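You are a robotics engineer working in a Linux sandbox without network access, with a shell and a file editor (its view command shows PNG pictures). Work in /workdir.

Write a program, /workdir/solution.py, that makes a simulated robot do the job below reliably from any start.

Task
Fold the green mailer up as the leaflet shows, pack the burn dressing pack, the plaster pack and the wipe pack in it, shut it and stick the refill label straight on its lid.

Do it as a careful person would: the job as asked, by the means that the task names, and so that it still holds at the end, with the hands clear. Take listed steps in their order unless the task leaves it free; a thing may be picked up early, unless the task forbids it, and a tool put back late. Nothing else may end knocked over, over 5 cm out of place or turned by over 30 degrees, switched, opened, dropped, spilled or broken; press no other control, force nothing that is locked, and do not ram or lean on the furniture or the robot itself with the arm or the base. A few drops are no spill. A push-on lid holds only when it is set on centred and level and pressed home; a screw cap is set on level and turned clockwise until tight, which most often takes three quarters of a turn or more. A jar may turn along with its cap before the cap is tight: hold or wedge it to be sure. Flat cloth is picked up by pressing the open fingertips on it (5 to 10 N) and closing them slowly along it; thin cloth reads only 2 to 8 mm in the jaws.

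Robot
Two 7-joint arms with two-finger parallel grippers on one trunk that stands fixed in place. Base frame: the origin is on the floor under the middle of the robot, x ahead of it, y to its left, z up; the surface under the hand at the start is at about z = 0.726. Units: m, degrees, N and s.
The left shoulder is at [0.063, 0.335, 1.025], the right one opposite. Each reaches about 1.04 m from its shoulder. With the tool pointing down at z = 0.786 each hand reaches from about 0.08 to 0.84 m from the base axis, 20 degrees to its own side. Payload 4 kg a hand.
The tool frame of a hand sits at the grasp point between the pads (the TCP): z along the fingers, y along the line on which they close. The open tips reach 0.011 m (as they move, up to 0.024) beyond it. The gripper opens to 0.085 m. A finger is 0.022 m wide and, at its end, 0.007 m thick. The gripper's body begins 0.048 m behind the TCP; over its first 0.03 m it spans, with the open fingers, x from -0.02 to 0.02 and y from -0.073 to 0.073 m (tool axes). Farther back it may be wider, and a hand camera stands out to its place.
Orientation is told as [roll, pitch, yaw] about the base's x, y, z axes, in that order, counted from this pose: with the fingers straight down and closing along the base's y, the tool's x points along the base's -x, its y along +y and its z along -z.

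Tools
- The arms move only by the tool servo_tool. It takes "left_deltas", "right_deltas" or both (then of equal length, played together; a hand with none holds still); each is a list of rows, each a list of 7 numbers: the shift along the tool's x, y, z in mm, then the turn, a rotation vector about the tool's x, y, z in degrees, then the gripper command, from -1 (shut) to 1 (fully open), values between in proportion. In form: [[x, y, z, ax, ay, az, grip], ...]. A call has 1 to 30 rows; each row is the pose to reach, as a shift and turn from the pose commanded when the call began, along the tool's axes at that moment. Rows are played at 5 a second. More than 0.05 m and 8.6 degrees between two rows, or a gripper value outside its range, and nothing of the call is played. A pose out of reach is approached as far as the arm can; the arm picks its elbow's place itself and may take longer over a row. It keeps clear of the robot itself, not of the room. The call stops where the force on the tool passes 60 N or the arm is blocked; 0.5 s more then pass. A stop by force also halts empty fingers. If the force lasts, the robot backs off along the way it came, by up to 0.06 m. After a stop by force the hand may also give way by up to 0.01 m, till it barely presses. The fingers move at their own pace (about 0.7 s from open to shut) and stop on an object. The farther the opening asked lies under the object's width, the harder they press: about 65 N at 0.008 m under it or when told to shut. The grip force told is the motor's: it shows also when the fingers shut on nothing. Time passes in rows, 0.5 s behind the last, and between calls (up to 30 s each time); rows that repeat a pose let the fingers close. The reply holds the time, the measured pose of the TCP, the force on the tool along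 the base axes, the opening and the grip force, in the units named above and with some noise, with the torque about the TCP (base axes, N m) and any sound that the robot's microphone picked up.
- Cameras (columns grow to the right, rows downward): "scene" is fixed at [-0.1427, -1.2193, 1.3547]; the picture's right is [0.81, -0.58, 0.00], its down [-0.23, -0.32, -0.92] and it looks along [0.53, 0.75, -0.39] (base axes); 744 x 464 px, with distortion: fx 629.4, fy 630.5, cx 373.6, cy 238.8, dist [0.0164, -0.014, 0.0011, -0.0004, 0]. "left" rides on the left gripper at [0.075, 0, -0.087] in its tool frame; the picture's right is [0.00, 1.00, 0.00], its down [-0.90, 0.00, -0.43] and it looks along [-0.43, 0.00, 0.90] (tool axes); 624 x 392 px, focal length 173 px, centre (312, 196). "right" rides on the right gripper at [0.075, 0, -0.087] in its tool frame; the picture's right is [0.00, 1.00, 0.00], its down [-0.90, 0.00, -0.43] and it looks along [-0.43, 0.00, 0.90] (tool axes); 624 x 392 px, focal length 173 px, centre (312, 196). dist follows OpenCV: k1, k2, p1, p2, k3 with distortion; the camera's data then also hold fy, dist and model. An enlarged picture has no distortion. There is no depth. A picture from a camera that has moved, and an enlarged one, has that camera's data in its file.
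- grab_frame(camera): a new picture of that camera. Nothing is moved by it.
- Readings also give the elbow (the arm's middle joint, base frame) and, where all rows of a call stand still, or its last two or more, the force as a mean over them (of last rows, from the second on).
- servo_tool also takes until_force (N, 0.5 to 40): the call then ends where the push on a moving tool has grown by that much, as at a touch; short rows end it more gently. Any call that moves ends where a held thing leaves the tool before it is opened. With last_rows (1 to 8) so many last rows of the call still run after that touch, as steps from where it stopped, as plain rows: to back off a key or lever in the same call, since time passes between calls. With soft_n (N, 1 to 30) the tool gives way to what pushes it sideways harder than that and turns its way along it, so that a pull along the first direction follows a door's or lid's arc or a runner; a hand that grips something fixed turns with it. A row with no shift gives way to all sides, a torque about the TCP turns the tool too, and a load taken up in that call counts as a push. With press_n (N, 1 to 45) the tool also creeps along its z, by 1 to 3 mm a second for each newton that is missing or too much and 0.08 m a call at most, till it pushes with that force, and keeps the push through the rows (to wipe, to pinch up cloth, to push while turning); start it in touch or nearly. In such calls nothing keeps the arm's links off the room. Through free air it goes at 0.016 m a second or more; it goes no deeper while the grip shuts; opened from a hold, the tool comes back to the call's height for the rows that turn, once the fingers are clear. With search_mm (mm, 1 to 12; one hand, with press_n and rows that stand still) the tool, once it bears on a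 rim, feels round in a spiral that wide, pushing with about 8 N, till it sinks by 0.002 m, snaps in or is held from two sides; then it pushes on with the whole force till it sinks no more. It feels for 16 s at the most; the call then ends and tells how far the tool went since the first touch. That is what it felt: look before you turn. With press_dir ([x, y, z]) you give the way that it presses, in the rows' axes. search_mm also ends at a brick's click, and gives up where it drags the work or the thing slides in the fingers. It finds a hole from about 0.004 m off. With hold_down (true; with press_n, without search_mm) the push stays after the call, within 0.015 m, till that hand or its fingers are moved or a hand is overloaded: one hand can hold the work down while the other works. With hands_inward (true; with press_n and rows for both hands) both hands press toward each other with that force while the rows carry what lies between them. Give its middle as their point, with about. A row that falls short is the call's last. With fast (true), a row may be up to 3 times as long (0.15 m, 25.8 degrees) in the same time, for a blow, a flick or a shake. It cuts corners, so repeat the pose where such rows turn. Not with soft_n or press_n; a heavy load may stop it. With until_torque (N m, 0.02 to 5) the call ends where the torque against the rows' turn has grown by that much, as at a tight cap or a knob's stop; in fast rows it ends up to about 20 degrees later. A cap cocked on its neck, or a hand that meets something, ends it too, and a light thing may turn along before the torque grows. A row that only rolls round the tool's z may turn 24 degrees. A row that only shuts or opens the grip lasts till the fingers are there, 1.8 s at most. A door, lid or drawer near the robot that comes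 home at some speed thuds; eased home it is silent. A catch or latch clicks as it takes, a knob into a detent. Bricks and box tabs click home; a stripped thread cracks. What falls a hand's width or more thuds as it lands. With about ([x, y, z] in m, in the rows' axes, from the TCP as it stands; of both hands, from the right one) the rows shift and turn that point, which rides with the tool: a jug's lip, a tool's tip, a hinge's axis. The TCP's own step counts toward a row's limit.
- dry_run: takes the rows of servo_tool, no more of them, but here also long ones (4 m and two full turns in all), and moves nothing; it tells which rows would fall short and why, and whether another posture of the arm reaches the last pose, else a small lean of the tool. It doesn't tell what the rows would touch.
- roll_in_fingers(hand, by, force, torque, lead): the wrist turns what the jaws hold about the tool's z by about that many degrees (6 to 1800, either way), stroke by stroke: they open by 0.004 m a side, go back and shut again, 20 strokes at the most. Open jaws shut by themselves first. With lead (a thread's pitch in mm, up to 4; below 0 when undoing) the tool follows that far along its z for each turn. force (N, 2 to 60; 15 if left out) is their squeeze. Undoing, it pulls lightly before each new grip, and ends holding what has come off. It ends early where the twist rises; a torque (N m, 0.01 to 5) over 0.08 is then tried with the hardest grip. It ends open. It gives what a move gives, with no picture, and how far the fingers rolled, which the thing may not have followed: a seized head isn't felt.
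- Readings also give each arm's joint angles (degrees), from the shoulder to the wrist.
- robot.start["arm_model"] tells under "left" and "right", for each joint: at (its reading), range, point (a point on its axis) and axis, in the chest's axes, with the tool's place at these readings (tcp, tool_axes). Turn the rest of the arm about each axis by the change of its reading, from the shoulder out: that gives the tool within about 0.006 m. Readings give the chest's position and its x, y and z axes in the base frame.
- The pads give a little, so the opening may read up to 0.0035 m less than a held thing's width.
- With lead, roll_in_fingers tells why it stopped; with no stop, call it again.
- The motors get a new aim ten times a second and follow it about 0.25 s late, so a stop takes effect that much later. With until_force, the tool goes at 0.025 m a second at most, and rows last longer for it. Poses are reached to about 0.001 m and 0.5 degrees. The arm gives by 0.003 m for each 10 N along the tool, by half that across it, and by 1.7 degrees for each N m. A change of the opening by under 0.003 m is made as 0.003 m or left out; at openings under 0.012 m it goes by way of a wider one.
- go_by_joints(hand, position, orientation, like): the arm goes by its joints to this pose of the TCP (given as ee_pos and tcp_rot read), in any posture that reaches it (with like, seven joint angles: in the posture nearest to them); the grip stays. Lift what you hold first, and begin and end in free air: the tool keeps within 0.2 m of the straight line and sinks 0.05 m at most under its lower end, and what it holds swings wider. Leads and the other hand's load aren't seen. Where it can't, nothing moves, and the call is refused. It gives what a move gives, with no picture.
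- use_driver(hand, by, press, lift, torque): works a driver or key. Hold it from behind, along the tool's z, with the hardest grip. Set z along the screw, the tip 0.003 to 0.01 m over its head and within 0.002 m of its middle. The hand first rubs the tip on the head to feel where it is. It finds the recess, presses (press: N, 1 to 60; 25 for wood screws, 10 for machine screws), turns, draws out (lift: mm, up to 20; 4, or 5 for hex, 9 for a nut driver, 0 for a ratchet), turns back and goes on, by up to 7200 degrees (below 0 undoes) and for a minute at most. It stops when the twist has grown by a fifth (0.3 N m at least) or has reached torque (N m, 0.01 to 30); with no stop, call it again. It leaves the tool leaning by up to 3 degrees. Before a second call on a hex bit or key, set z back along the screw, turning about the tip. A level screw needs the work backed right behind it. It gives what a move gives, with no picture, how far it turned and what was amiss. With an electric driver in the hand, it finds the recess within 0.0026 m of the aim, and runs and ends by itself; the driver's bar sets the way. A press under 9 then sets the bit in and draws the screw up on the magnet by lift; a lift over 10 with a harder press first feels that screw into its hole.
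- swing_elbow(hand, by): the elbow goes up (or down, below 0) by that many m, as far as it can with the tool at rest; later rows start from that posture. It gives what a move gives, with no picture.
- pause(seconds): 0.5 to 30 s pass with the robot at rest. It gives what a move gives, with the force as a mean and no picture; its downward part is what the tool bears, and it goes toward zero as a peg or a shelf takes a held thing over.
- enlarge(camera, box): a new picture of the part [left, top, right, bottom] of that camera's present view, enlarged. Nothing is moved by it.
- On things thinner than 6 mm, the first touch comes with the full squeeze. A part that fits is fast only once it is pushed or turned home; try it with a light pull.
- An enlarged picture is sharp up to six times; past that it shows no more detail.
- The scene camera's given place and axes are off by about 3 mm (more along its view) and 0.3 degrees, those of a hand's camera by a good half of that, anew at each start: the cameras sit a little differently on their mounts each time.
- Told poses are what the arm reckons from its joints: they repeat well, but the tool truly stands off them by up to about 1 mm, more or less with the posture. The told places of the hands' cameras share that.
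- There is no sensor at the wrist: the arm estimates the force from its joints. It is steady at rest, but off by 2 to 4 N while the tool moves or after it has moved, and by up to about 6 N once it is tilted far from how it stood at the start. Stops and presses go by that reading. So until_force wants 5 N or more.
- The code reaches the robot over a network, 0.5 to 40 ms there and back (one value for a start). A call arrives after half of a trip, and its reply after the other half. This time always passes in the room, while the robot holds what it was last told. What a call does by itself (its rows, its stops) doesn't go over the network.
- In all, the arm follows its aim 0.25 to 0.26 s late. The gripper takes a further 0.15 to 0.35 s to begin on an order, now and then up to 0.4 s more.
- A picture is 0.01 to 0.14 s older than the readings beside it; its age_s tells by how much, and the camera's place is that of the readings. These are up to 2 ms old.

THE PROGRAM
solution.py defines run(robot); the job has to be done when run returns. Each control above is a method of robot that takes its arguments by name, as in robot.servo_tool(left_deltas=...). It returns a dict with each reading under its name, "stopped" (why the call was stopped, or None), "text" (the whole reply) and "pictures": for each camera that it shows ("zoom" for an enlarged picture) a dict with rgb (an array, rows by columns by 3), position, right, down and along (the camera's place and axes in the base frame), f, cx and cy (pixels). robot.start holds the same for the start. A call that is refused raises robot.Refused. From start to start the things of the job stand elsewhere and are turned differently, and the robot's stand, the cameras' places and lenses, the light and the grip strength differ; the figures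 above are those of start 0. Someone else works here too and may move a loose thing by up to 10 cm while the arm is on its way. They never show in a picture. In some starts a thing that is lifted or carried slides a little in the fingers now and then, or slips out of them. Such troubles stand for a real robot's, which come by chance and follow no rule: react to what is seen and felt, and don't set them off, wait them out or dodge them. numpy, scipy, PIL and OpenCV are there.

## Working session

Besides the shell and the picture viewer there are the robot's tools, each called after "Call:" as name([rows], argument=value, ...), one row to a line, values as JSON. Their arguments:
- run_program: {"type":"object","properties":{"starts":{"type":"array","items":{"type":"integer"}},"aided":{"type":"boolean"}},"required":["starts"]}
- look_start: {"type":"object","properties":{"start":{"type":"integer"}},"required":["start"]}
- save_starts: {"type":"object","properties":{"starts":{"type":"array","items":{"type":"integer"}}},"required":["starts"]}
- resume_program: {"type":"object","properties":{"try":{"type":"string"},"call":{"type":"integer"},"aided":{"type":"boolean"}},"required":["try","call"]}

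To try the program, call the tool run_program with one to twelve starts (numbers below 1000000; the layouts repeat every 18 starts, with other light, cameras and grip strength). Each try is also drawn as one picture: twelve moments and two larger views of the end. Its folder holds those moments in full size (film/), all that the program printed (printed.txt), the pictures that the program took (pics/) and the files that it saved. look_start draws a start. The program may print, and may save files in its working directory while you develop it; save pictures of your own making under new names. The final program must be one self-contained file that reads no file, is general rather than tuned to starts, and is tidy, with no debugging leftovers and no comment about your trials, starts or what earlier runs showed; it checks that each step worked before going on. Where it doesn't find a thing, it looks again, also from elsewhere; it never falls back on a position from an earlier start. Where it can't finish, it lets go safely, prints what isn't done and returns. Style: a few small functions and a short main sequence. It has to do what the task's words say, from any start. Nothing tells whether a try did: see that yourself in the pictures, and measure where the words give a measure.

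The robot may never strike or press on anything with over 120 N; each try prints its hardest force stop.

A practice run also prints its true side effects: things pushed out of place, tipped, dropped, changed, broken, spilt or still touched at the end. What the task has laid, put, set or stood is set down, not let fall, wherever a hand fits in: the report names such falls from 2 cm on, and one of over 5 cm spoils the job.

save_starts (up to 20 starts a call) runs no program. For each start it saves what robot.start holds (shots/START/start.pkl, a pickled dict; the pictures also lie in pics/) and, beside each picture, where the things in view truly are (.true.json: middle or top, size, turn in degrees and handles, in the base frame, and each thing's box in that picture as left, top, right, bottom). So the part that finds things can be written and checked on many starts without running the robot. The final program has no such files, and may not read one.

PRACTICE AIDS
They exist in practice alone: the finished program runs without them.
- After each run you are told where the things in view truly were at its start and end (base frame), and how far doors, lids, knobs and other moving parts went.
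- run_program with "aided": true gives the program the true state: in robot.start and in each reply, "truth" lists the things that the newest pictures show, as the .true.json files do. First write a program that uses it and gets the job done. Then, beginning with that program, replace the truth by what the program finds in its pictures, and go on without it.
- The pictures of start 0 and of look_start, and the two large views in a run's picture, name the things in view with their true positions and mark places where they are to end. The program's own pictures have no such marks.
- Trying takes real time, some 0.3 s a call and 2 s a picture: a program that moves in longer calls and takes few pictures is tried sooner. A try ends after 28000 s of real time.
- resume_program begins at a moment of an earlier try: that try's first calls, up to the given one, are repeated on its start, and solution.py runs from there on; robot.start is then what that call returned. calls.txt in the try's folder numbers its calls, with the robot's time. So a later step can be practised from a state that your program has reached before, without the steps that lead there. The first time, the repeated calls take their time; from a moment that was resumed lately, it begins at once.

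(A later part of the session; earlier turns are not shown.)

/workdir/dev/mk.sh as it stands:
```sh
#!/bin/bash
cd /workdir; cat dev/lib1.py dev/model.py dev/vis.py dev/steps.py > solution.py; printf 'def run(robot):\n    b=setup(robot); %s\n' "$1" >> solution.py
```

View /workdir/dev/m.png

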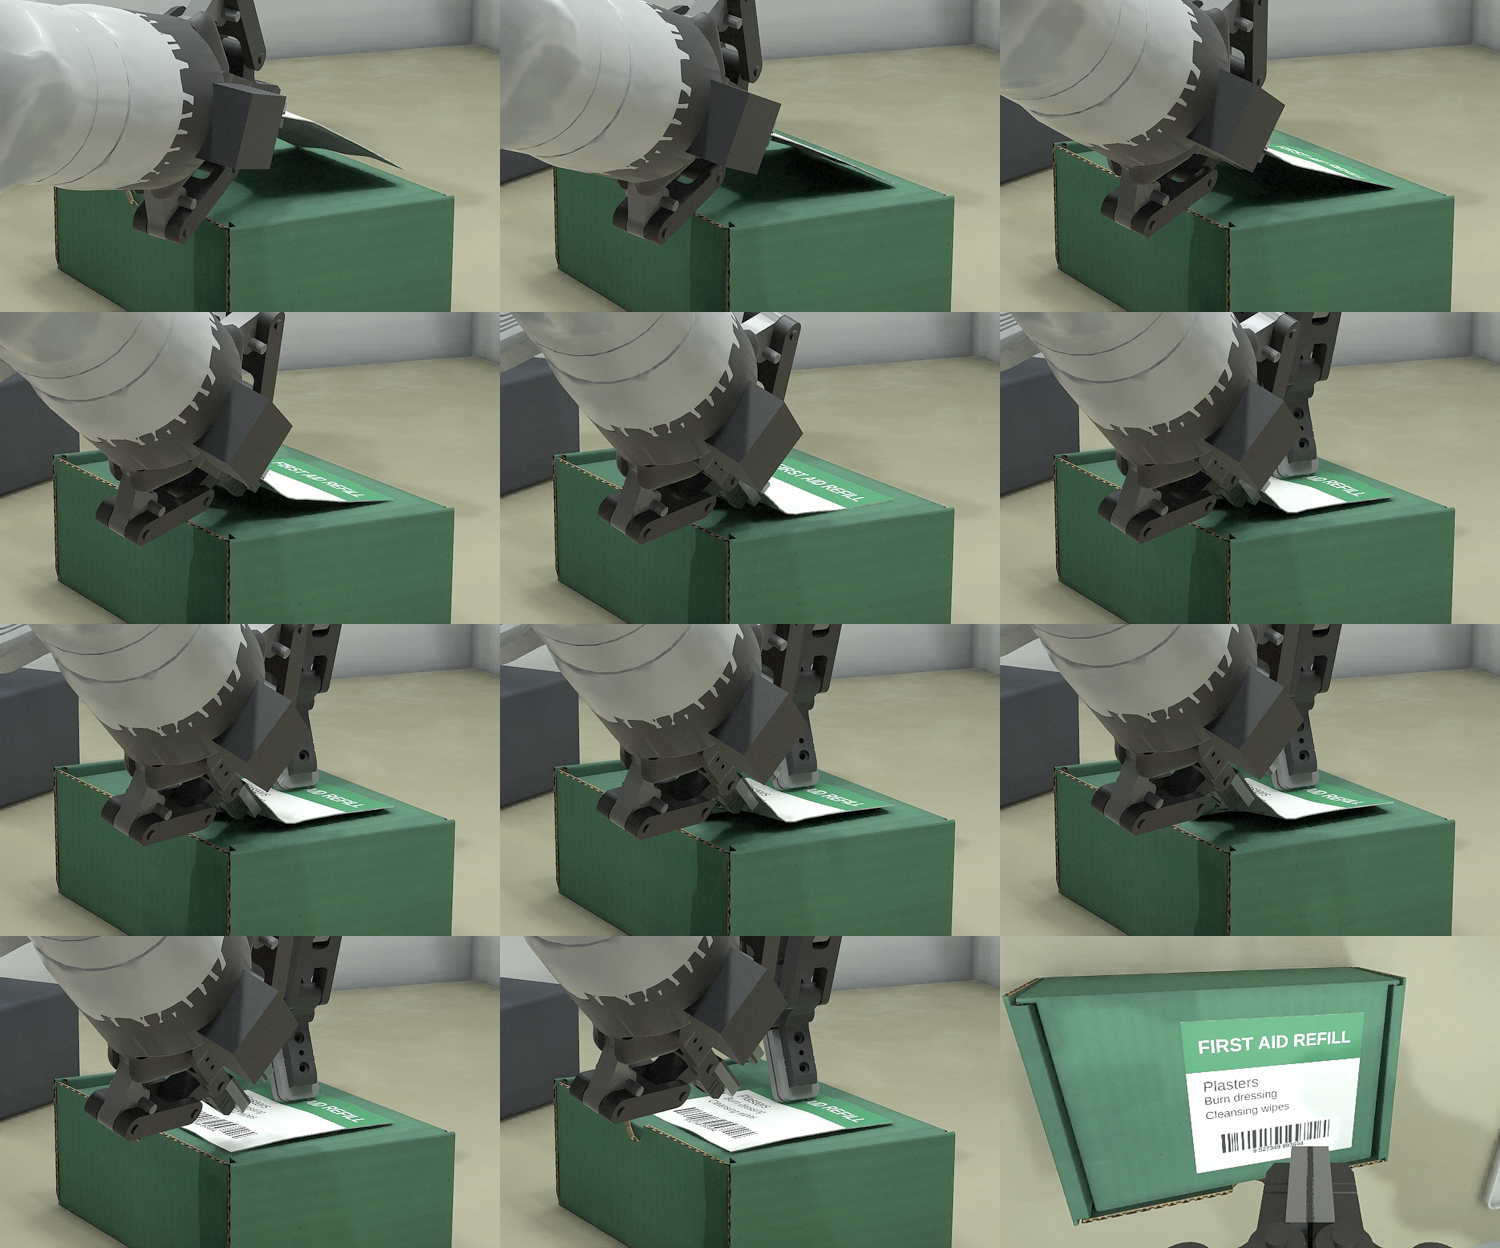

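```bash
cd /workdir && wc -l src/*.py && cat mk.sh
```

```text
  180 src/a_model.py
  211 src/b_motion.py
  170 src/c_vision.py
  148 src/d_slide.py
  230 src/e_fold.py
   75 src/f_packs.py
   86 src/g_lid.py
   76 src/h_label.py
   42 src/z_main.py
 1218 total
#!/bin/bash
# mk.sh            -> clean solution ; mk.sh dev [test.py] -> with hook
cd /workdir; cat src/[a-z]_*.py | python3 -c "import sys; print(sys.stdin.read().rstrip())" > solution.py
[ "$1" = dev ] && cat dev/hook.py $2 >> solution.py
python3 -m py_compile solution.py && rm -rf __pycache__; wc -l solution.py
```

```bash
cd /workdir && cat src/a_model.py src/b_motion.py
```

```text
"""Folds the green mailer, packs the three packs in it, shuts it and labels its lid.

Lengths are in mm and angles in degrees. A thing's frame is a dict with x, y, z and yaw; that
of the mailer also holds the angle of each crease. Its origin is on the table under the middle
of the base panel, with u toward the lid, v to the left and h up. Hand poses are written in such
a frame for the left hand; the right hand takes their mirror image.
"""
import contextlib
import functools
import itertools
import re

import cv2
import numpy as np
from scipy import ndimage, optimize
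from scipy.spatial.transform import Rotation

LEFT, RIGHT = 1, -1
HANDS = {LEFT: "left", RIGHT: "right"}
DOWN = np.diag([-1.0, 1.0, -1.0])


class Trouble(Exception):
    """A step did not go as it should."""


def check(good, complaint):
    if not good:
        raise Trouble(complaint)


# ---------------------------------------------------------------- geometry

def vec(*values):
    return np.array(values, float)


def rot(axis, angle):
    return Rotation.from_euler(axis, angle, degrees=True).as_matrix()


def heading(angle):
    return vec(np.cos(np.radians(angle)), np.sin(np.radians(angle)))


def azimuth(direction):
    return np.degrees(np.arctan2(direction[1], direction[0]))


def wrap(angle, period=360):
    return (angle + period / 2) % period - period / 2


def level(points, z):
    """Puts points of the plane at a height."""
    points = np.asarray(points, float)
    return np.concatenate([points, np.full(points.shape[:-1] + (1,), z)], -1)


def origin(frame):
    return vec(frame["x"], frame["y"], frame["z"])


def to_world(frame, points):
    return np.asarray(points) @ rot("z", frame["yaw"]).T + origin(frame)


def to_frame(frame, points):
    return (points - origin(frame)) @ rot("z", frame["yaw"])


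def lean(camera, out=0, near=0):
    """Tool axes: fingers down, camera at an azimuth, wrist leant outward and toward the robot."""
    return rot("y", -near) @ rot("x", -out) @ rot("z", camera + 180) @ DOWN


def overreach(gap):
    """How far the fingertips stand beyond the TCP at an opening."""
    return np.sqrt(57.5 ** 2 - (gap / 2 - 5.7) ** 2) - 33


class Pose:
    """The point between the ends of the fingers, the tool's axes and the opening."""

    def __init__(self, tip, axes, gap=0):
        self.tip, self.axes, self.gap = vec(*tip), axes, gap

    def tcp(self):
        return self.tip - self.axes[:, 2] * overreach(self.gap)

    def moved(self, *shift):
        return Pose(self.tip + shift, self.axes, self.gap)

    def backed(self, distance):
        return self.moved(*(-distance * self.axes[:, 2]))

    def opened(self, gap):
        return Pose(self.tip, self.axes, gap)

    def turned(self, turn, pivot=(0, 0, 0)):
        return Pose(turn @ (self.tip - pivot) + pivot, turn @ self.axes, self.gap)

    def mirrored(self, side=RIGHT):
        flip = np.diag([1.0, side, 1.0])
        return Pose(flip @ self.tip, flip @ self.axes @ flip, self.gap)

    def placed(self, frame, side):
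        return self.mirrored(side).turned(rot("z", frame["yaw"])).moved(*origin(frame))

    def toward(self, other, part):
        turn = Rotation.from_matrix(self.axes.T @ other.axes).as_rotvec()
        return Pose(self.tip + part * (other.tip - self.tip),
                    self.axes @ Rotation.from_rotvec(part * turn).as_matrix(),
                    self.gap + part * (other.gap - self.gap))


# ---------------------------------------------------------------- the mailer's panels

def mailer_panels():
    """For each panel: its parent, a point on its crease, the way across that, its outline."""
    def whole(half):
        return half + [(u, -v) for u, v in half[::-1]]

    panels = {
        "base": (None, None, None, whole([(-62, 98.4), (61.5, 98.4)])),
        "front": ("base", (-62, 0), (-1, 0),
                  whole([(-62, 95), (-130, 95), (-130, 11), (-122, 8), (-119, 0.1)])),
        "back": ("base", (61.5, 0), (1, 0), whole([(61.5, 95), (130.3, 95)])),
        "lid": ("back", (130.3, 0), (1, 0), whole([(130.3, 87.3), (250, 87.3)])),
        "tuck": ("lid", (250, 0), (1, 0),
                 whole([(250, 82), (292, 82), (302, 79), (309.5, 71.5), (312.5, 61)]))}
    ear = [(64.5, 95), (63.5, 110), (63.5, 148), (67, 151.5), (111.5, 151.5), (125.5, 127),
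           (127.5, 95)]
    wing = [(132.5, 87), (134.5, 101), (142, 114), (159, 131), (182, 146), (221, 146), (241, 87)]
    for side, hand in HANDS.items():
        for name, parent, outline in (
                ("front_ear", "front", [(-u, v) for u, v in ear]),
                ("back_ear", "back", ear),
                ("outer", "base", [(-61.5, 98.4), (-61.5, 167.3), (61.5, 167.3), (61.5, 98.4)]),
                ("top", hand + "_outer", [(-57, 167.3), (-57, 174.3), (57, 174.3), (57, 167.3)]),
                ("inner", hand + "_top", [(-57, 174.3), (-54.5, 239.5), (54.5, 239.5), (57, 174.3)]),
                ("wing", "lid", wing)):
            panels[f"{hand}_{name}"] = (parent, (0, side * outline[0][1]), (0, side),
                                        [(u, side * v) for u, v in outline])
    return panels


PANELS = mailer_panels()
CARD = 3.0


def panel_frames(creases):
    """The turn and the shift that take each panel's mid-plane from flat to folded."""
    frames = {"base": (np.eye(3), vec(0, 0, CARD / 2))}
    for name, (parent, point, way, _) in PANELS.items():
        if parent:
            fold = cv2.Rodrigues(vec(way[1], -way[0], 0) * np.radians(creases.get(name, 0)))[0]
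            turn, shift = frames[parent]
            point = vec(*point, 0)
            frames[name] = (turn @ fold, shift + turn @ (point - fold @ point))
    return frames


def tip_extent(axes, direction):
    """How far the ends of the shut fingers reach from their middle in a direction."""
    return abs(direction @ axes) @ (11, 4, 0)


def pushing(panel, spot, axes, **creases):
    """The pose in which shut fingers touch a spot on a panel's outer face."""
    turn, shift = panel_frames(creases)[panel]
    return Pose(turn @ vec(*spot, -CARD / 2 - tip_extent(axes, turn[:, 2])) + shift, axes)


def pinching(panel, spot, flat_axes, **creases):
    """The pose of a hand that pinched a spot of the flat blank and went along with the panel."""
    turn, shift = panel_frames(creases)[panel]
    return Pose((*spot, 0), flat_axes).turned(turn).moved(*shift)


# ---------------------------------------------------------------- moving

class Arm:
    """One arm's kinematics, for many postures at a time."""

    def __init__(self, start, side):
        model, chest = start["arm_model"][HANDS[side]], vec(*start["chest position"])
        self.side = side
        self.zero, self.limits = vec(*model["at"]), vec(*model["range"])
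        self.points, self.axes = (chest + model["point"]) * 1000, vec(*model["axis"])
        self.tcp, self.tool = (chest + model["tcp"]) * 1000, vec(*model["tool_axes"]).T

    def follow(self, postures, pose, rounds=2):
        """Takes postures to a pose by the least turn of the joints, as the servo does."""
        for _ in range(rounds):
            turn, shift, points, axes = np.tile(np.eye(3), (len(postures), 1, 1)), 0, [], []
            for point, axis, angle in zip(self.points, self.axes, (postures - self.zero).T):
                points.append(turn @ point + shift)
                axes.append(turn @ axis)
                turn = turn @ Rotation.from_rotvec(np.outer(angle, axis), degrees=True).as_matrix()
                shift = points[-1] - turn @ point
            tcp, points, axes = turn @ self.tcp + shift, np.stack(points, 1), np.stack(axes, 1)
            effect = np.concatenate([np.cross(axes, tcp[:, None] - points) / 1000, axes], 2)
            twist = Rotation.from_matrix(pose.axes @ (turn @ self.tool).swapaxes(1, 2))
            miss = np.hstack([(pose.tcp() - tcp) / 1000, twist.as_rotvec()])
            gram = effect.swapaxes(1, 2) @ effect + 1e-4 * np.eye(6)
            step = np.degrees(effect @ np.linalg.solve(gram, miss[..., None]))[..., 0]
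            postures = postures + step / np.maximum(1, abs(step).max(1, keepdims=True) / 25)
        return postures, points[:, 3], np.linalg.norm(miss, axis=1) * 1000

    def postures(self, pose):
        """Postures that reach a pose, with the elbow swung about and the wrist bent either way."""
        upper, fore, hand = np.linalg.norm(np.diff([*self.points[1:6:2], self.tcp], axis=0), axis=1)
        reach = (pose.tcp() - hand * pose.axes[:, 2] - self.points[1]) * (1, self.side, 1)
        span = np.linalg.norm(reach)
        bend = np.degrees(np.arccos(np.clip((span**2 - upper**2 - fore**2) / 2 / upper / fore, -1, 1)))
        slope = azimuth((reach[2], np.hypot(*reach[:2]))) - azimuth((upper, 0) + fore * heading(bend))
        swings = Rotation.from_rotvec(np.outer(range(-81, 82, 3), reach / span), degrees=True)
        shoulders = swings * Rotation.from_euler("ZY", (azimuth(reach), slope), degrees=True)
        wrists = (shoulders * Rotation.from_euler("y", bend, degrees=True)).inv()
        wrists = wrists * Rotation.from_matrix(pose.mirrored(self.side).axes @ rot("z", 180))
        found = np.c_[shoulders.as_euler("ZYZ", degrees=True) * (-1, 1, 1), [bend] * len(swings),
                      wrists.as_euler("ZYZ", degrees=True)]
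        return wrap(np.r_[found, found * (1, 1, 1, 1, 1, -1, 1) + (0, 0, 0, 0, 180, 0, 180)])

    def rehearse(self, path, now, elbow_room):
        """The posture to begin a path in that keeps farthest from all limits, and its margin."""
        first = postures = self.follow(self.postures(path[0]), path[0])[0]
        margins = 30
        for row in fill_in({0: [path[0], *path]}, 20, 6)[0]:
            postures, elbow, miss = self.follow(postures, row)
            spare = np.minimum(postures - self.limits[:, 0], self.limits[:, 1] - postures)
            margins = np.minimum(margins, [
                spare.min(1), 6 + abs(postures[:, 5]), elbow_room(elbow) / 4, postures[:, 3] - 12,
                np.where(miss < 30, 99, -99)])
        margin = -5 * np.log(np.exp(-margins / 5).sum(0))
        best = np.argmax(margin - 0.02 * np.linalg.norm(first - now, axis=1))
        return first[best], margin[best]


def fill_in(paths, step, turn=8):
    """Cuts paths of equal length into rows that are short enough, in step with each other."""
    rows = {side: [] for side in paths}
    for legs in zip(*(zip(path, path[1:]) for path in paths.values())):
        count = int(np.ceil(max(
            max(np.linalg.norm(b.tip - a.tip) / step, 1,
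                np.degrees(Rotation.from_matrix(a.axes.T @ b.axes).magnitude()) / turn)
            for a, b in legs) - 1e-6))
        for side, (a, b) in zip(paths, legs):
            rows[side] += [a.toward(b, (k + 1) / count) for k in range(count)]
    return rows


class Rig:
    """The robot, with the poses last asked of its hands and what they hold."""

    def __init__(self, robot):
        self.robot, self.reply = robot, robot.start
        self.arms = {side: Arm(robot.start, side) for side in HANDS}
        self.aim = {side: self.measured(side, self.gap(side)) for side in HANDS}
        self.holding, self.clicks = {}, 0
        self.table_z, self.width = 726, {LEFT: 500, RIGHT: 750}

    def call(self, control, **arguments):
        try:
            self.reply = {**self.reply, **getattr(self.robot, control)(**arguments)}
        except self.robot.Refused as refusal:
            raise Trouble(f"{control} was refused: {refusal}") from None
        self.clicks += self.reply["text"].count("click")
        return self.reply

    def reading(self, side, name):
        return np.array(self.reply[f"{HANDS[side]}_{name}"], float)

    def gap(self, side):
        return float(self.reading(side, "finger_gap")) * 1000

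    def holds(self, side):
        return self.gap(side) > self.holding[side] and self.reading(side, "grasp_force") > 1

    def measured(self, side, gap):
        axes = rot("xyz", self.reading(side, "tcp_rot")) @ DOWN
        return Pose(self.reading(side, "ee_pos") * 1000, axes, gap).backed(-overreach(gap))

    def wait(self, seconds):
        self.call("pause", seconds=seconds)

    def play(self, rows, **options):
        """One servo call. Gives the number of rows that are dealt with."""
        def delta(aim, pose):
            turn = Rotation.from_matrix(aim.axes.T @ pose.axes).as_rotvec(degrees=True)
            shift = (pose.tcp() - aim.tcp()) @ aim.axes
            return vec(*shift, *turn, np.clip(pose.gap / 42.5 - 1, -1, 1)).round(4).tolist()

        for side, poses in rows.items():
            options[HANDS[side] + "_deltas"] = [delta(self.aim[side], pose) for pose in poses]
        reply = self.call("servo_tool", **options)
        stopped, short = reply["stopped"], "out of reach" in reply["text"]
        for side, poses in rows.items():
            astray = stopped or short or "press_n" in options
            self.aim[side] = self.measured(side, poses[-1].gap) if astray else poses[-1]
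        check(all(map(self.holds, self.holding)), "the hold slipped")
        if stopped and "left the tool" in reply["text"]:
            return max(int(re.search(r"stopped in row (\d+)", reply["text"])[1]) - 2, 0)
        check(not stopped, f"a move stopped: {stopped}")
        for side, poses in rows.items():
            check(not short or np.linalg.norm(self.aim[side].tip - poses[-1].tip) < 10,
                  "a pose is out of reach")
        return len(poses)

    def follow(self, paths, step=35, turn=8, **options):
        """Moves hands through poses of the base frame; paths maps a side to its poses."""
        count = max(map(len, paths.values()))
        paths = {side: path + path[-1:] * (count - len(path)) for side, path in paths.items()}
        while all(paths.values()):
            rows = fill_in({side: [self.aim[side], *paths[side]] for side in paths}, step, turn)
            done = self.play({side: rows[side][:30] for side in rows}, **options)
            paths = {side: rows[side][done:] for side in rows}

    def move(self, frame, paths, **options):
        """Moves hands through poses of a thing's frame."""
        self.follow({side: [pose.placed(frame, side) for pose in path]
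                     for side, path in paths.items()}, **options)

    def jaws(self, side, gap):
        """Sets the opening in one step, with the TCP at rest."""
        aim = self.aim[side]
        self.play({side: [aim.backed(overreach(aim.gap) - overreach(gap)).opened(gap)] * 3})

    def feel(self, side, depth):
        """Lowers shut fingers till they touch, and gives the height of what they touched."""
        try:
            self.follow({side: [self.aim[side].moved(0, 0, -depth)]}, step=2, until_force=7)
        except Trouble:
            touch = self.aim[side]
            return touch.tip[2] - tip_extent(touch.axes, vec(0, 0, 1))
        raise Trouble("the fingers touched nothing")

    def prepare(self, frame, side, path):
        self.approach(side, [pose.placed(frame, side) for pose in path], frame["y"])

    def rehearse(self, side, path, work_y):
        def elbow_room(elbow):
            return np.min([self.width[side] - side * elbow[:, 1] - 50,
                           side * (elbow[:, 1] - 0.6 * work_y) - 30,
                           elbow[:, 2] - self.table_z - 120], 0)

        return self.arms[side].rehearse(path, self.reading(side, "joint angles"), elbow_room)

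    def approach(self, side, path, work_y=0):
        """Goes to the first pose of a path, in a posture from which the rest can be followed."""
        first, (posture, _) = path[0].opened(self.aim[side].gap), self.rehearse(side, path, work_y)
        self.call("go_by_joints", hand=HANDS[side], position=(first.tcp() / 1000).tolist(),
                  orientation=Rotation.from_matrix(first.axes @ DOWN).as_euler(
                      "xyz", degrees=True).tolist(), like=posture.tolist())
        self.aim[side] = self.measured(side, first.gap) if self.reply["stopped"] else first
        check(not self.reply["stopped"], "the arm was stopped on its way")

    def pinch(self, frame, grips, gap, distance, aside=(0, 0, 0)):
        """Comes onto card along the fingers and shuts the jaws; grips maps a side to a pose."""
        wide = {side: pose.opened(gap).moved(*aside) for side, pose in grips.items()}
        self.move(frame, {side: [wide[side].backed(distance)] for side in grips})
        self.move(frame, {side: [wide[side]] for side in grips}, until_force=10)
        self.move(frame, {side: [wide[side].toward(pose, 0.5)] + [pose] * 4
                          for side, pose in grips.items()})
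        for side in grips:
            check(1.5 < self.gap(side) < 5, "the jaws missed the card")
        self.holding.update(dict.fromkeys(grips, 1.5))

    def release(self, sides, gap, distance):
        """Opens the jaws and backs off along the fingers."""
        for side in sides:
            self.holding.pop(side, None)
        self.follow({side: [self.aim[side].opened(gap)] * 4 for side in sides})
        self.follow({side: [self.aim[side].backed(distance)] for side in sides}, step=15)

    def let_go(self):
        """Sets down whatever is held and lifts both hands clear of the work."""
        held, self.holding = [side for side in self.holding if self.holds(side)], {}
        for side in held:
            with contextlib.suppress(Trouble):
                self.feel(side, self.aim[side].tip[2] - self.table_z)
        for side in HANDS:
            if self.aim[side].tip[2] < self.table_z + 280:
                with contextlib.suppress(Trouble):
                    self.release([side], min(self.gap(side) + 20, 85) * (self.gap(side) > 0.2), 60)
                with contextlib.suppress(Trouble):
                    rise = self.table_z + 310 - self.aim[side].tip[2]
                    self.follow({side: [self.aim[side].moved(0, 0, rise)]}, step=20)
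```

```bash
cd /workdir && cat src/c_vision.py src/d_slide.py
```

```text
# ---------------------------------------------------------------- seeing

CELL = 4.0
GRID = np.stack(np.meshgrid(np.arange(240, 1040, CELL), np.arange(-900, 900, CELL),
                            indexing="ij"), -1)


def cells(points):
    index = ((points[..., :2] - GRID[0, 0]) / CELL).round().astype(int)
    return tuple(np.moveaxis(index.clip(0, np.subtract(GRID.shape[:2], 1)), -1, 0))


def patch(us, vs, count=12):
    """Points spread over a rectangle."""
    return level(np.stack(np.meshgrid(np.linspace(*us, count), np.linspace(*vs, count)), -1), 0)


class View:
    """A hand camera's picture. Its colours are log ratios, counted from those of the table."""

    def __init__(self, picture, table_z, tint=None):
        self.eye, self.focal = vec(*picture["position"]) * 1000, picture["f"]
        self.axes = vec(picture["right"], picture["down"], picture["along"])
        self.centre = vec(picture["cx"], picture["cy"]) - 0.5
        r, g, b = cv2.split(np.log(cv2.GaussianBlur(picture["rgb"].astype("f4"), (0, 0), 0.7) + 3))
        self.colours = np.dstack([r - g, b - g, (r + g + b) / 3])
        self.tint = self.table_tint(table_z) if tint is None else tint
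        self.colours -= self.tint
        red, blue, light = cv2.split(self.colours)
        green = np.clip(8 * np.minimum(-red - 0.2, 0.1 - blue - 0.35 * red), -1, 1)
        green[(light < -1.2) & (green < 0.5) | (light < -2.4)] = 0
        self.scores = {"green": green,
                       "warm": np.where(light > -1.7, np.tanh(5 * (red - 0.12)), -1),
                       "blue": np.where(light > -1.7, np.tanh(6 * (blue - 0.25 * red - 0.3)), -1)}

    def table_tint(self, table_z):
        seen = self.sample(self.colours, patch((460, 840), (-700, 500), 80) + (0, 0, table_z))
        seen = seen[(seen[..., 0] > -0.2) & (seen[..., 2] > 4)]
        check(len(seen), "the table is not in view")
        tint = np.median(seen, 0)
        for _ in range(5):
            apart = np.linalg.norm((seen - tint)[:, :2], axis=1)
            tint = np.median(seen[apart <= np.median(apart)], 0)
        return tint

    def project(self, points):
        seen = (points - self.eye) @ self.axes.T
        return self.centre + self.focal * seen[..., :2] / np.maximum(seen[..., 2:], 10)

    def sample(self, image, points):
        return cv2.remap(image, self.project(points).astype("f4"), None, cv2.INTER_LINEAR,
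                         borderValue=(np.nan,) * 3)

    def cover(self, colour, outlines):
        """How much of a colour the near faces of some cards take in, less the other colours."""
        mask = np.zeros(self.colours.shape[:2], "u1")
        for outline in outlines:
            normal = np.linalg.svd(outline - outline[0])[2][2]
            face = outline + normal * np.sign((self.eye - outline[0]) @ normal) * CARD / 2
            cv2.fillPoly(mask, [(self.project(face) * 16).round().astype("i4")], 255, cv2.LINE_AA, 4)
        return float((mask * self.scores[colour]).sum(dtype=float))


def snapshot(rig, side, around=None):
    """A hand camera's view, enlarged on some points if they are given."""
    view = View(rig.call("grab_frame", camera=HANDS[side])["pictures"][HANDS[side]], rig.table_z)
    if around is None:
        return view
    spots, size = view.project(around).reshape(-1, 2), vec(*view.colours.shape[1::-1])
    corners = np.r_[(spots.min(0) - 12).clip(0, size - 60), (spots.max(0) + 12).clip(60, size)]
    reply = rig.call("enlarge", camera=HANDS[side], box=corners.astype(int).tolist())
    return View(reply["pictures"]["zoom"], rig.table_z, view.tint)


def overview(rig, side, y, x=520):
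    """Takes a hand high over the table and looks down."""
    rig.approach(side, [Pose((x, y, rig.table_z + 350), lean(0, 0, 15))])
    rig.jaws(side, 0)
    return snapshot(rig, side)


def mailer_outlines(box):
    frames = panel_frames(box)
    return [to_world(box, level(panel[3], 0) @ frames[name][0].T + frames[name][1])
            for name, panel in PANELS.items()]


def search(views, colour, shape, z, allowed=True):
    """Tries a flat shape all over the table in every turn; gives its best frame and mean score."""
    plan = np.max([np.nan_to_num(view.sample(view.scores[colour], level(GRID, z)), nan=-0.5)
                   for view in views], 0)
    plan, found = np.where(allowed, plan, -1), []
    for yaw in range(-180, 180, 6):
        stamp = np.zeros((161, 161), "f4")
        for outline in shape(dict(x=0, y=0, z=0, yaw=yaw)):
            cv2.fillPoly(stamp, [(outline[:, 1::-1] / CELL + 80).round().astype("i4")], 1)
        match = cv2.filter2D(plan, -1, stamp / stamp.sum(), borderType=cv2.BORDER_CONSTANT)
        found.append((match.max(), *GRID.reshape(-1, 2)[match.argmax()], yaw))
    score, x, y, yaw = max(found)
    return dict(x=x, y=y, z=z, yaw=yaw), score


def fit(views, colour, shape, frame, polish=600, **steps):
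    """Changes a frame's values, by ever smaller steps, till its shape covers a colour best."""
    def changed(counts):
        return {**frame, **{name: frame[name] + n * steps[name] for name, n in zip(steps, counts)}}

    def misfit(counts):
        trial = changed(counts)
        outlines, likely = shape(trial), all(-10 <= trial.get(name, 0) <= 115 for name in PANELS)
        return -sum(view.cover(colour, outlines) for view in views) if likely else 1e12

    steps = {"x": 6, "y": 6, "yaw": 3, **steps}
    counts, ways = np.zeros(len(steps)), np.eye(len(steps))
    best = misfit(counts)
    for scale in (1, 0.5, 0.25):
        before = None
        while best != before:
            before = best
            for way in np.r_[ways, -ways] * scale:
                if (value := misfit(counts + way)) < best:
                    counts, best = counts + way, value
    found = optimize.minimize(misfit, counts, method="Nelder-Mead", options=dict(
        initial_simplex=np.r_[[counts], counts + ways / 2], xatol=0.02, fatol=np.inf, maxfev=polish))
    return {**changed(found.x), "cover": -found.fun}


def look(rig, box, **creases):
    """Measures the mailer's place and its loose creases, beginning with the angles given."""
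    box.update(creases)
    loose = {crease: 20 for crease in PANELS if crease in box and crease not in box["fixed"]}
    for _ in range(3):
        before = origin(box)
        views = [snapshot(rig, side, np.vstack(mailer_outlines(box))) for side in HANDS]
        match = functools.partial(fit, views, "green", mailer_outlines)
        rough = match(box, 30), match(box, 30, x=0, y=0, yaw=0, **loose)
        box.update(max((match(frame, **loose) for frame in rough), key=lambda f: f["cover"]))
        if np.linalg.norm(origin(box) - before) < 20:
            return
    raise Trouble("the mailer is not to be seen")


def find_printed(views, colour, length, width, z, allowed):
    """Finds a thing by its coloured band. The frame is the band's, with the white part at -u."""
    def band(frame):
        corners = patch((-width / 2, width / 2), (-length / 2, length / 2), 2)
        return [to_world(frame, corners.reshape(4, 3)[[0, 1, 3, 2]])]

    def colours(frame, us):
        spots = to_world(frame, patch(us, (-0.4 * length, 0.4 * length), 30))
        return np.nan_to_num(views[0].sample(views[0].colours, spots)).reshape(-1, 3).T

    def whiteness(frame):
        light = colours(frame, (-width / 2 - 20, -width / 2 - 4))[2]
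        return np.percentile(light, 85) + light.std() / 3

    frame, score = search(views, colour, band, z, allowed)
    if score < 0.2:
        return None
    frame = fit(views, colour, band, frame)
    red, blue, _ = colours(frame, (-width / 3, width / 3)).mean(1)
    frame["hue"] = azimuth((red + 0.05, blue - 0.13))
    return max(frame, {**frame, "yaw": wrap(frame["yaw"] + 180)}, key=whiteness)


def near(frame, us, vs):
    """The cells of the table that lie within these distances of a frame's origin."""
    return (abs(to_frame(frame, level(GRID, 0))[..., :2]) < (us, vs)).all(-1)


# ---------------------------------------------------------------- the table

class Bench:
    """The table top as seen from above: its front edge and the room that is left on it."""

    def __init__(self, views, box):
        blank = np.zeros(GRID.shape[:2], "u1")
        for outline in mailer_outlines(box):
            cv2.fillPoly(blank, [np.stack(cells(outline)[::-1], 1).astype("i4")], 1)
        blank = ndimage.binary_dilation(blank, iterations=3)
        red, blue, light = np.moveaxis([view.sample(cv2.GaussianBlur(view.colours, (0, 0), 1),
                                                    level(GRID, box["z"])) for view in views], 3, 0)
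        foreign = np.where((light < -1.1) | (red > 0.2), 1, np.clip((blue - red) / 0.16, 0, 1))
        foreign[:, blank] = np.nan
        rise = np.nansum(sum(np.roll(foreign, k, 1) - np.roll(foreign, -k, 1) for k in (1, 3)), 0)
        line = level(np.outer(np.arange(-480, 480, CELL), (0, 1)), 0)
        self.edge = max((dict(x=x, y=0, z=0, yaw=yaw) for x in range(340, 500, 2)
                         for yaw in np.arange(-14, 14, 0.4)),
                        key=lambda edge: rise[cells(to_world(edge, line))].sum())
        taken = (np.fmin.reduce(foreign) > 0.45) & (self.depth(GRID) > 10)
        taken = ndimage.binary_opening(ndimage.binary_fill_holes(taken), np.ones((5, 5)))
        self.room = ndimage.distance_transform_edt(~taken) * CELL
        bare = GRID[(np.fmin.reduce(foreign) < 0.3) & (abs(self.depth(GRID) - 60) < 40)][:, 1]
        self.left_end = np.percentile(bare, 99)

    def depth(self, points):
        return (points[..., :2] - (self.edge["x"], 0)) @ heading(self.edge["yaw"])

    def clearance(self, frame, points):
        return self.room[cells(to_world(frame, points))].min()

    def best_place(self, places, footprint, best_y=0):
        """Of the places with room enough for a footprint, the handiest."""
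        return max(places, key=lambda place: min(self.clearance({**place, "z": 0}, footprint), 40)
                   - 0.05 * abs(place["y"] - best_y))

    def place_at_edge(self):
        spots = to_world(self.edge, [(130 - OVERHANG, v, 0) for v in range(-300, 300, 4)])
        return self.best_place([dict(x=x, y=y, yaw=self.edge["yaw"]) for x, y, _ in spots],
                               np.vstack([RIM, RIM + (40, 0, 0)]))

    def place_for_side(self, side):
        places = [dict(x=np.clip(63 + np.sqrt(660 ** 2 - (335 + abs(y)) ** 2), 520, 600), y=y, yaw=0)
                  for y in range(-240, 200, 4)]
        return self.best_place([{**place, "x": place["x"] + max(
            80 - self.depth(vec(place["x"], place["y"])), 0)} for place in places],
            patch((-70, 70), (-70, 320) if side == LEFT else (-225, 225), 40))

    def place_for_lid(self):
        return self.best_place([dict(x=630, y=y, yaw=0) for y in range(-200, 200, 4)],
                               patch((-70, 70), (-110, 130), 20), -44)

    def way(self, box, goal):
        """Frames that take the flat blank to a goal, round whatever else is on the table."""
        def middle(frame):
            return vec(frame["x"], frame["y"]) + 58 * heading(frame["yaw"])

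        shift, turn = middle(goal) - middle(box), wrap(goal["yaw"] - box["yaw"])
        count = int(max(abs(turn) / 4, np.linalg.norm(shift) / 10)) + 2
        detours = patch((-120, 120), (-120, 120), 31)[..., :2]
        costs, stages = [], []
        for part in [0] * 5 + [*np.linspace(0, 1, count)] + [1] * 3:
            yaw = box["yaw"] + part * turn
            spots = middle(box) + part * shift + detours - 58 * heading(yaw)
            rim, notches = (spots[..., None, :] + points[:, :2] @ rot("z", yaw)[:2, :2].T
                            for points in (RIM, NOTCHES))
            cost = (np.maximum(25 - self.room[cells(rim)].min(-1), 0) ** 2
                    + np.maximum(110 - self.depth(spots + 58 * heading(yaw)), 0) ** 2
                    + np.maximum(15 - self.depth(notches).min(-1), 0)
                    + 0.2 * np.linalg.norm(detours, axis=-1))
            costs.append(cost + ndimage.minimum_filter(costs[-1], 3) if costs
                         else 1e9 * abs(detours).sum(-1))
            stages.append((spots, yaw))
        way, index = [], (15, 15)
        for cost, (spots, yaw) in zip(costs[::-1], stages[::-1]):
            steps = abs(detours - detours[index]).max(-1) < (9 if way else 1)
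            index = np.unravel_index(np.where(steps, cost, np.inf).argmin(), cost.shape)
            way.insert(0, dict(x=spots[index][0], y=spots[index][1], yaw=yaw))
        return way


OVERHANG = 36
RIM = level(np.vstack([np.linspace(corner, following, 6) for *_, outline in PANELS.values()
                       for corner, following in zip(outline, outline[1:] + outline[:1])]), 0)
NOTCHES = vec(*itertools.product((-61.5, 61.5), (-151.5, 151.5)))


def survey(rig):
    """Finds the flat blank and maps the table."""
    for x in (520, 600, 440):
        sides = sorted(HANDS, key=lambda side: side * rig.aim[side].tip[1])
        views = [overview(rig, side, 220 * side, x) for side in sides]
        box, score = search(views, "green", mailer_outlines, rig.table_z)
        if score > 0.6:
            box = fit(views, "green", mailer_outlines, box, z=4)
            bench = Bench(views, box)
            rig.table_z, rig.width[LEFT] = box["z"], bench.left_end
            return bench, {**box, "fixed": set()}
    raise Trouble("the flat mailer is not to be seen")


def in_notch(frame, side, notch, slack, height):
    """The pose, in the base frame, of a fingertip in a corner between an ear and a side wall."""
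    corner = to_world(frame, (*side * notch, height))
    reach = corner[:2] - (63, 335 * side)
    axes = rot("z", azimuth(reach)) @ lean(-90 * side, 0, max(np.linalg.norm(reach) - 640, 0) / 5.5)
    ways = rot("z", frame["yaw"]).T * vec(*np.sign(side * notch), 1)[:, None]
    return Pose(corner + (tip_extent(axes, ways) + (slack, slack, 0)) @ ways, axes)


def slide_blank(rig, bench, box):
    """Two fingertips in opposite notches slide the blank till its front wall overhangs the edge."""
    def stretch(notch):
        askew = [abs(wrap(azimuth(notch) + frame["yaw"] - 90)) for frame in way]
        count = np.argmax(vec(*askew, 180) > 72)
        return count, -max(askew[:count + 1])

    def fingers(*stops):
        return {side: [in_notch({**box, **frame}, side, notch, *rest) for frame, *rest in stops]
                for side in HANDS}

    goal = bench.place_at_edge()
    for _ in range(6):
        way = bench.way(box, goal)
        notch = max(NOTCHES, key=stretch)
        way = way[:stretch(notch)[0]]
        slide = [(frame, 1.2, -1) for frame in way + way[-1:] * 2]
        leave = [(way[-1], 6, 1), (way[-1], 6, 30), (way[-1], 6, 200)]
        paths = fingers((box, 12, 200), (box, 12, 0), *slide, *leave)
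        for side in sorted(HANDS, key=lambda side: -side * paths[side][0].tip[1]):
            rig.approach(side, paths[side], box["y"])
        rig.follow(fingers((box, 12, 120)))
        look(rig, box)
        if np.hypot(box["x"] - way[0]["x"], box["y"] - way[0]["y"]) > 8:
            continue
        rig.follow(fingers((box, 12, 12)))
        rig.table_z = box["z"] = np.mean([rig.feel(side, 25) for side in HANDS])
        rig.follow(fingers((box, 12, -1), (box, 1.2, -1)), step=5)
        rig.follow(fingers(*slide), step=9)
        rig.follow(fingers(*leave))
        look(rig, box)
        if (np.hypot(box["x"] - goal["x"], box["y"] - goal["y"]) < 8
                and abs(wrap(box["yaw"] - goal["yaw"])) < 3):
            box["yaw"] = wrap(box["yaw"])
            return
    raise Trouble("the blank does not come to the table's edge")
```

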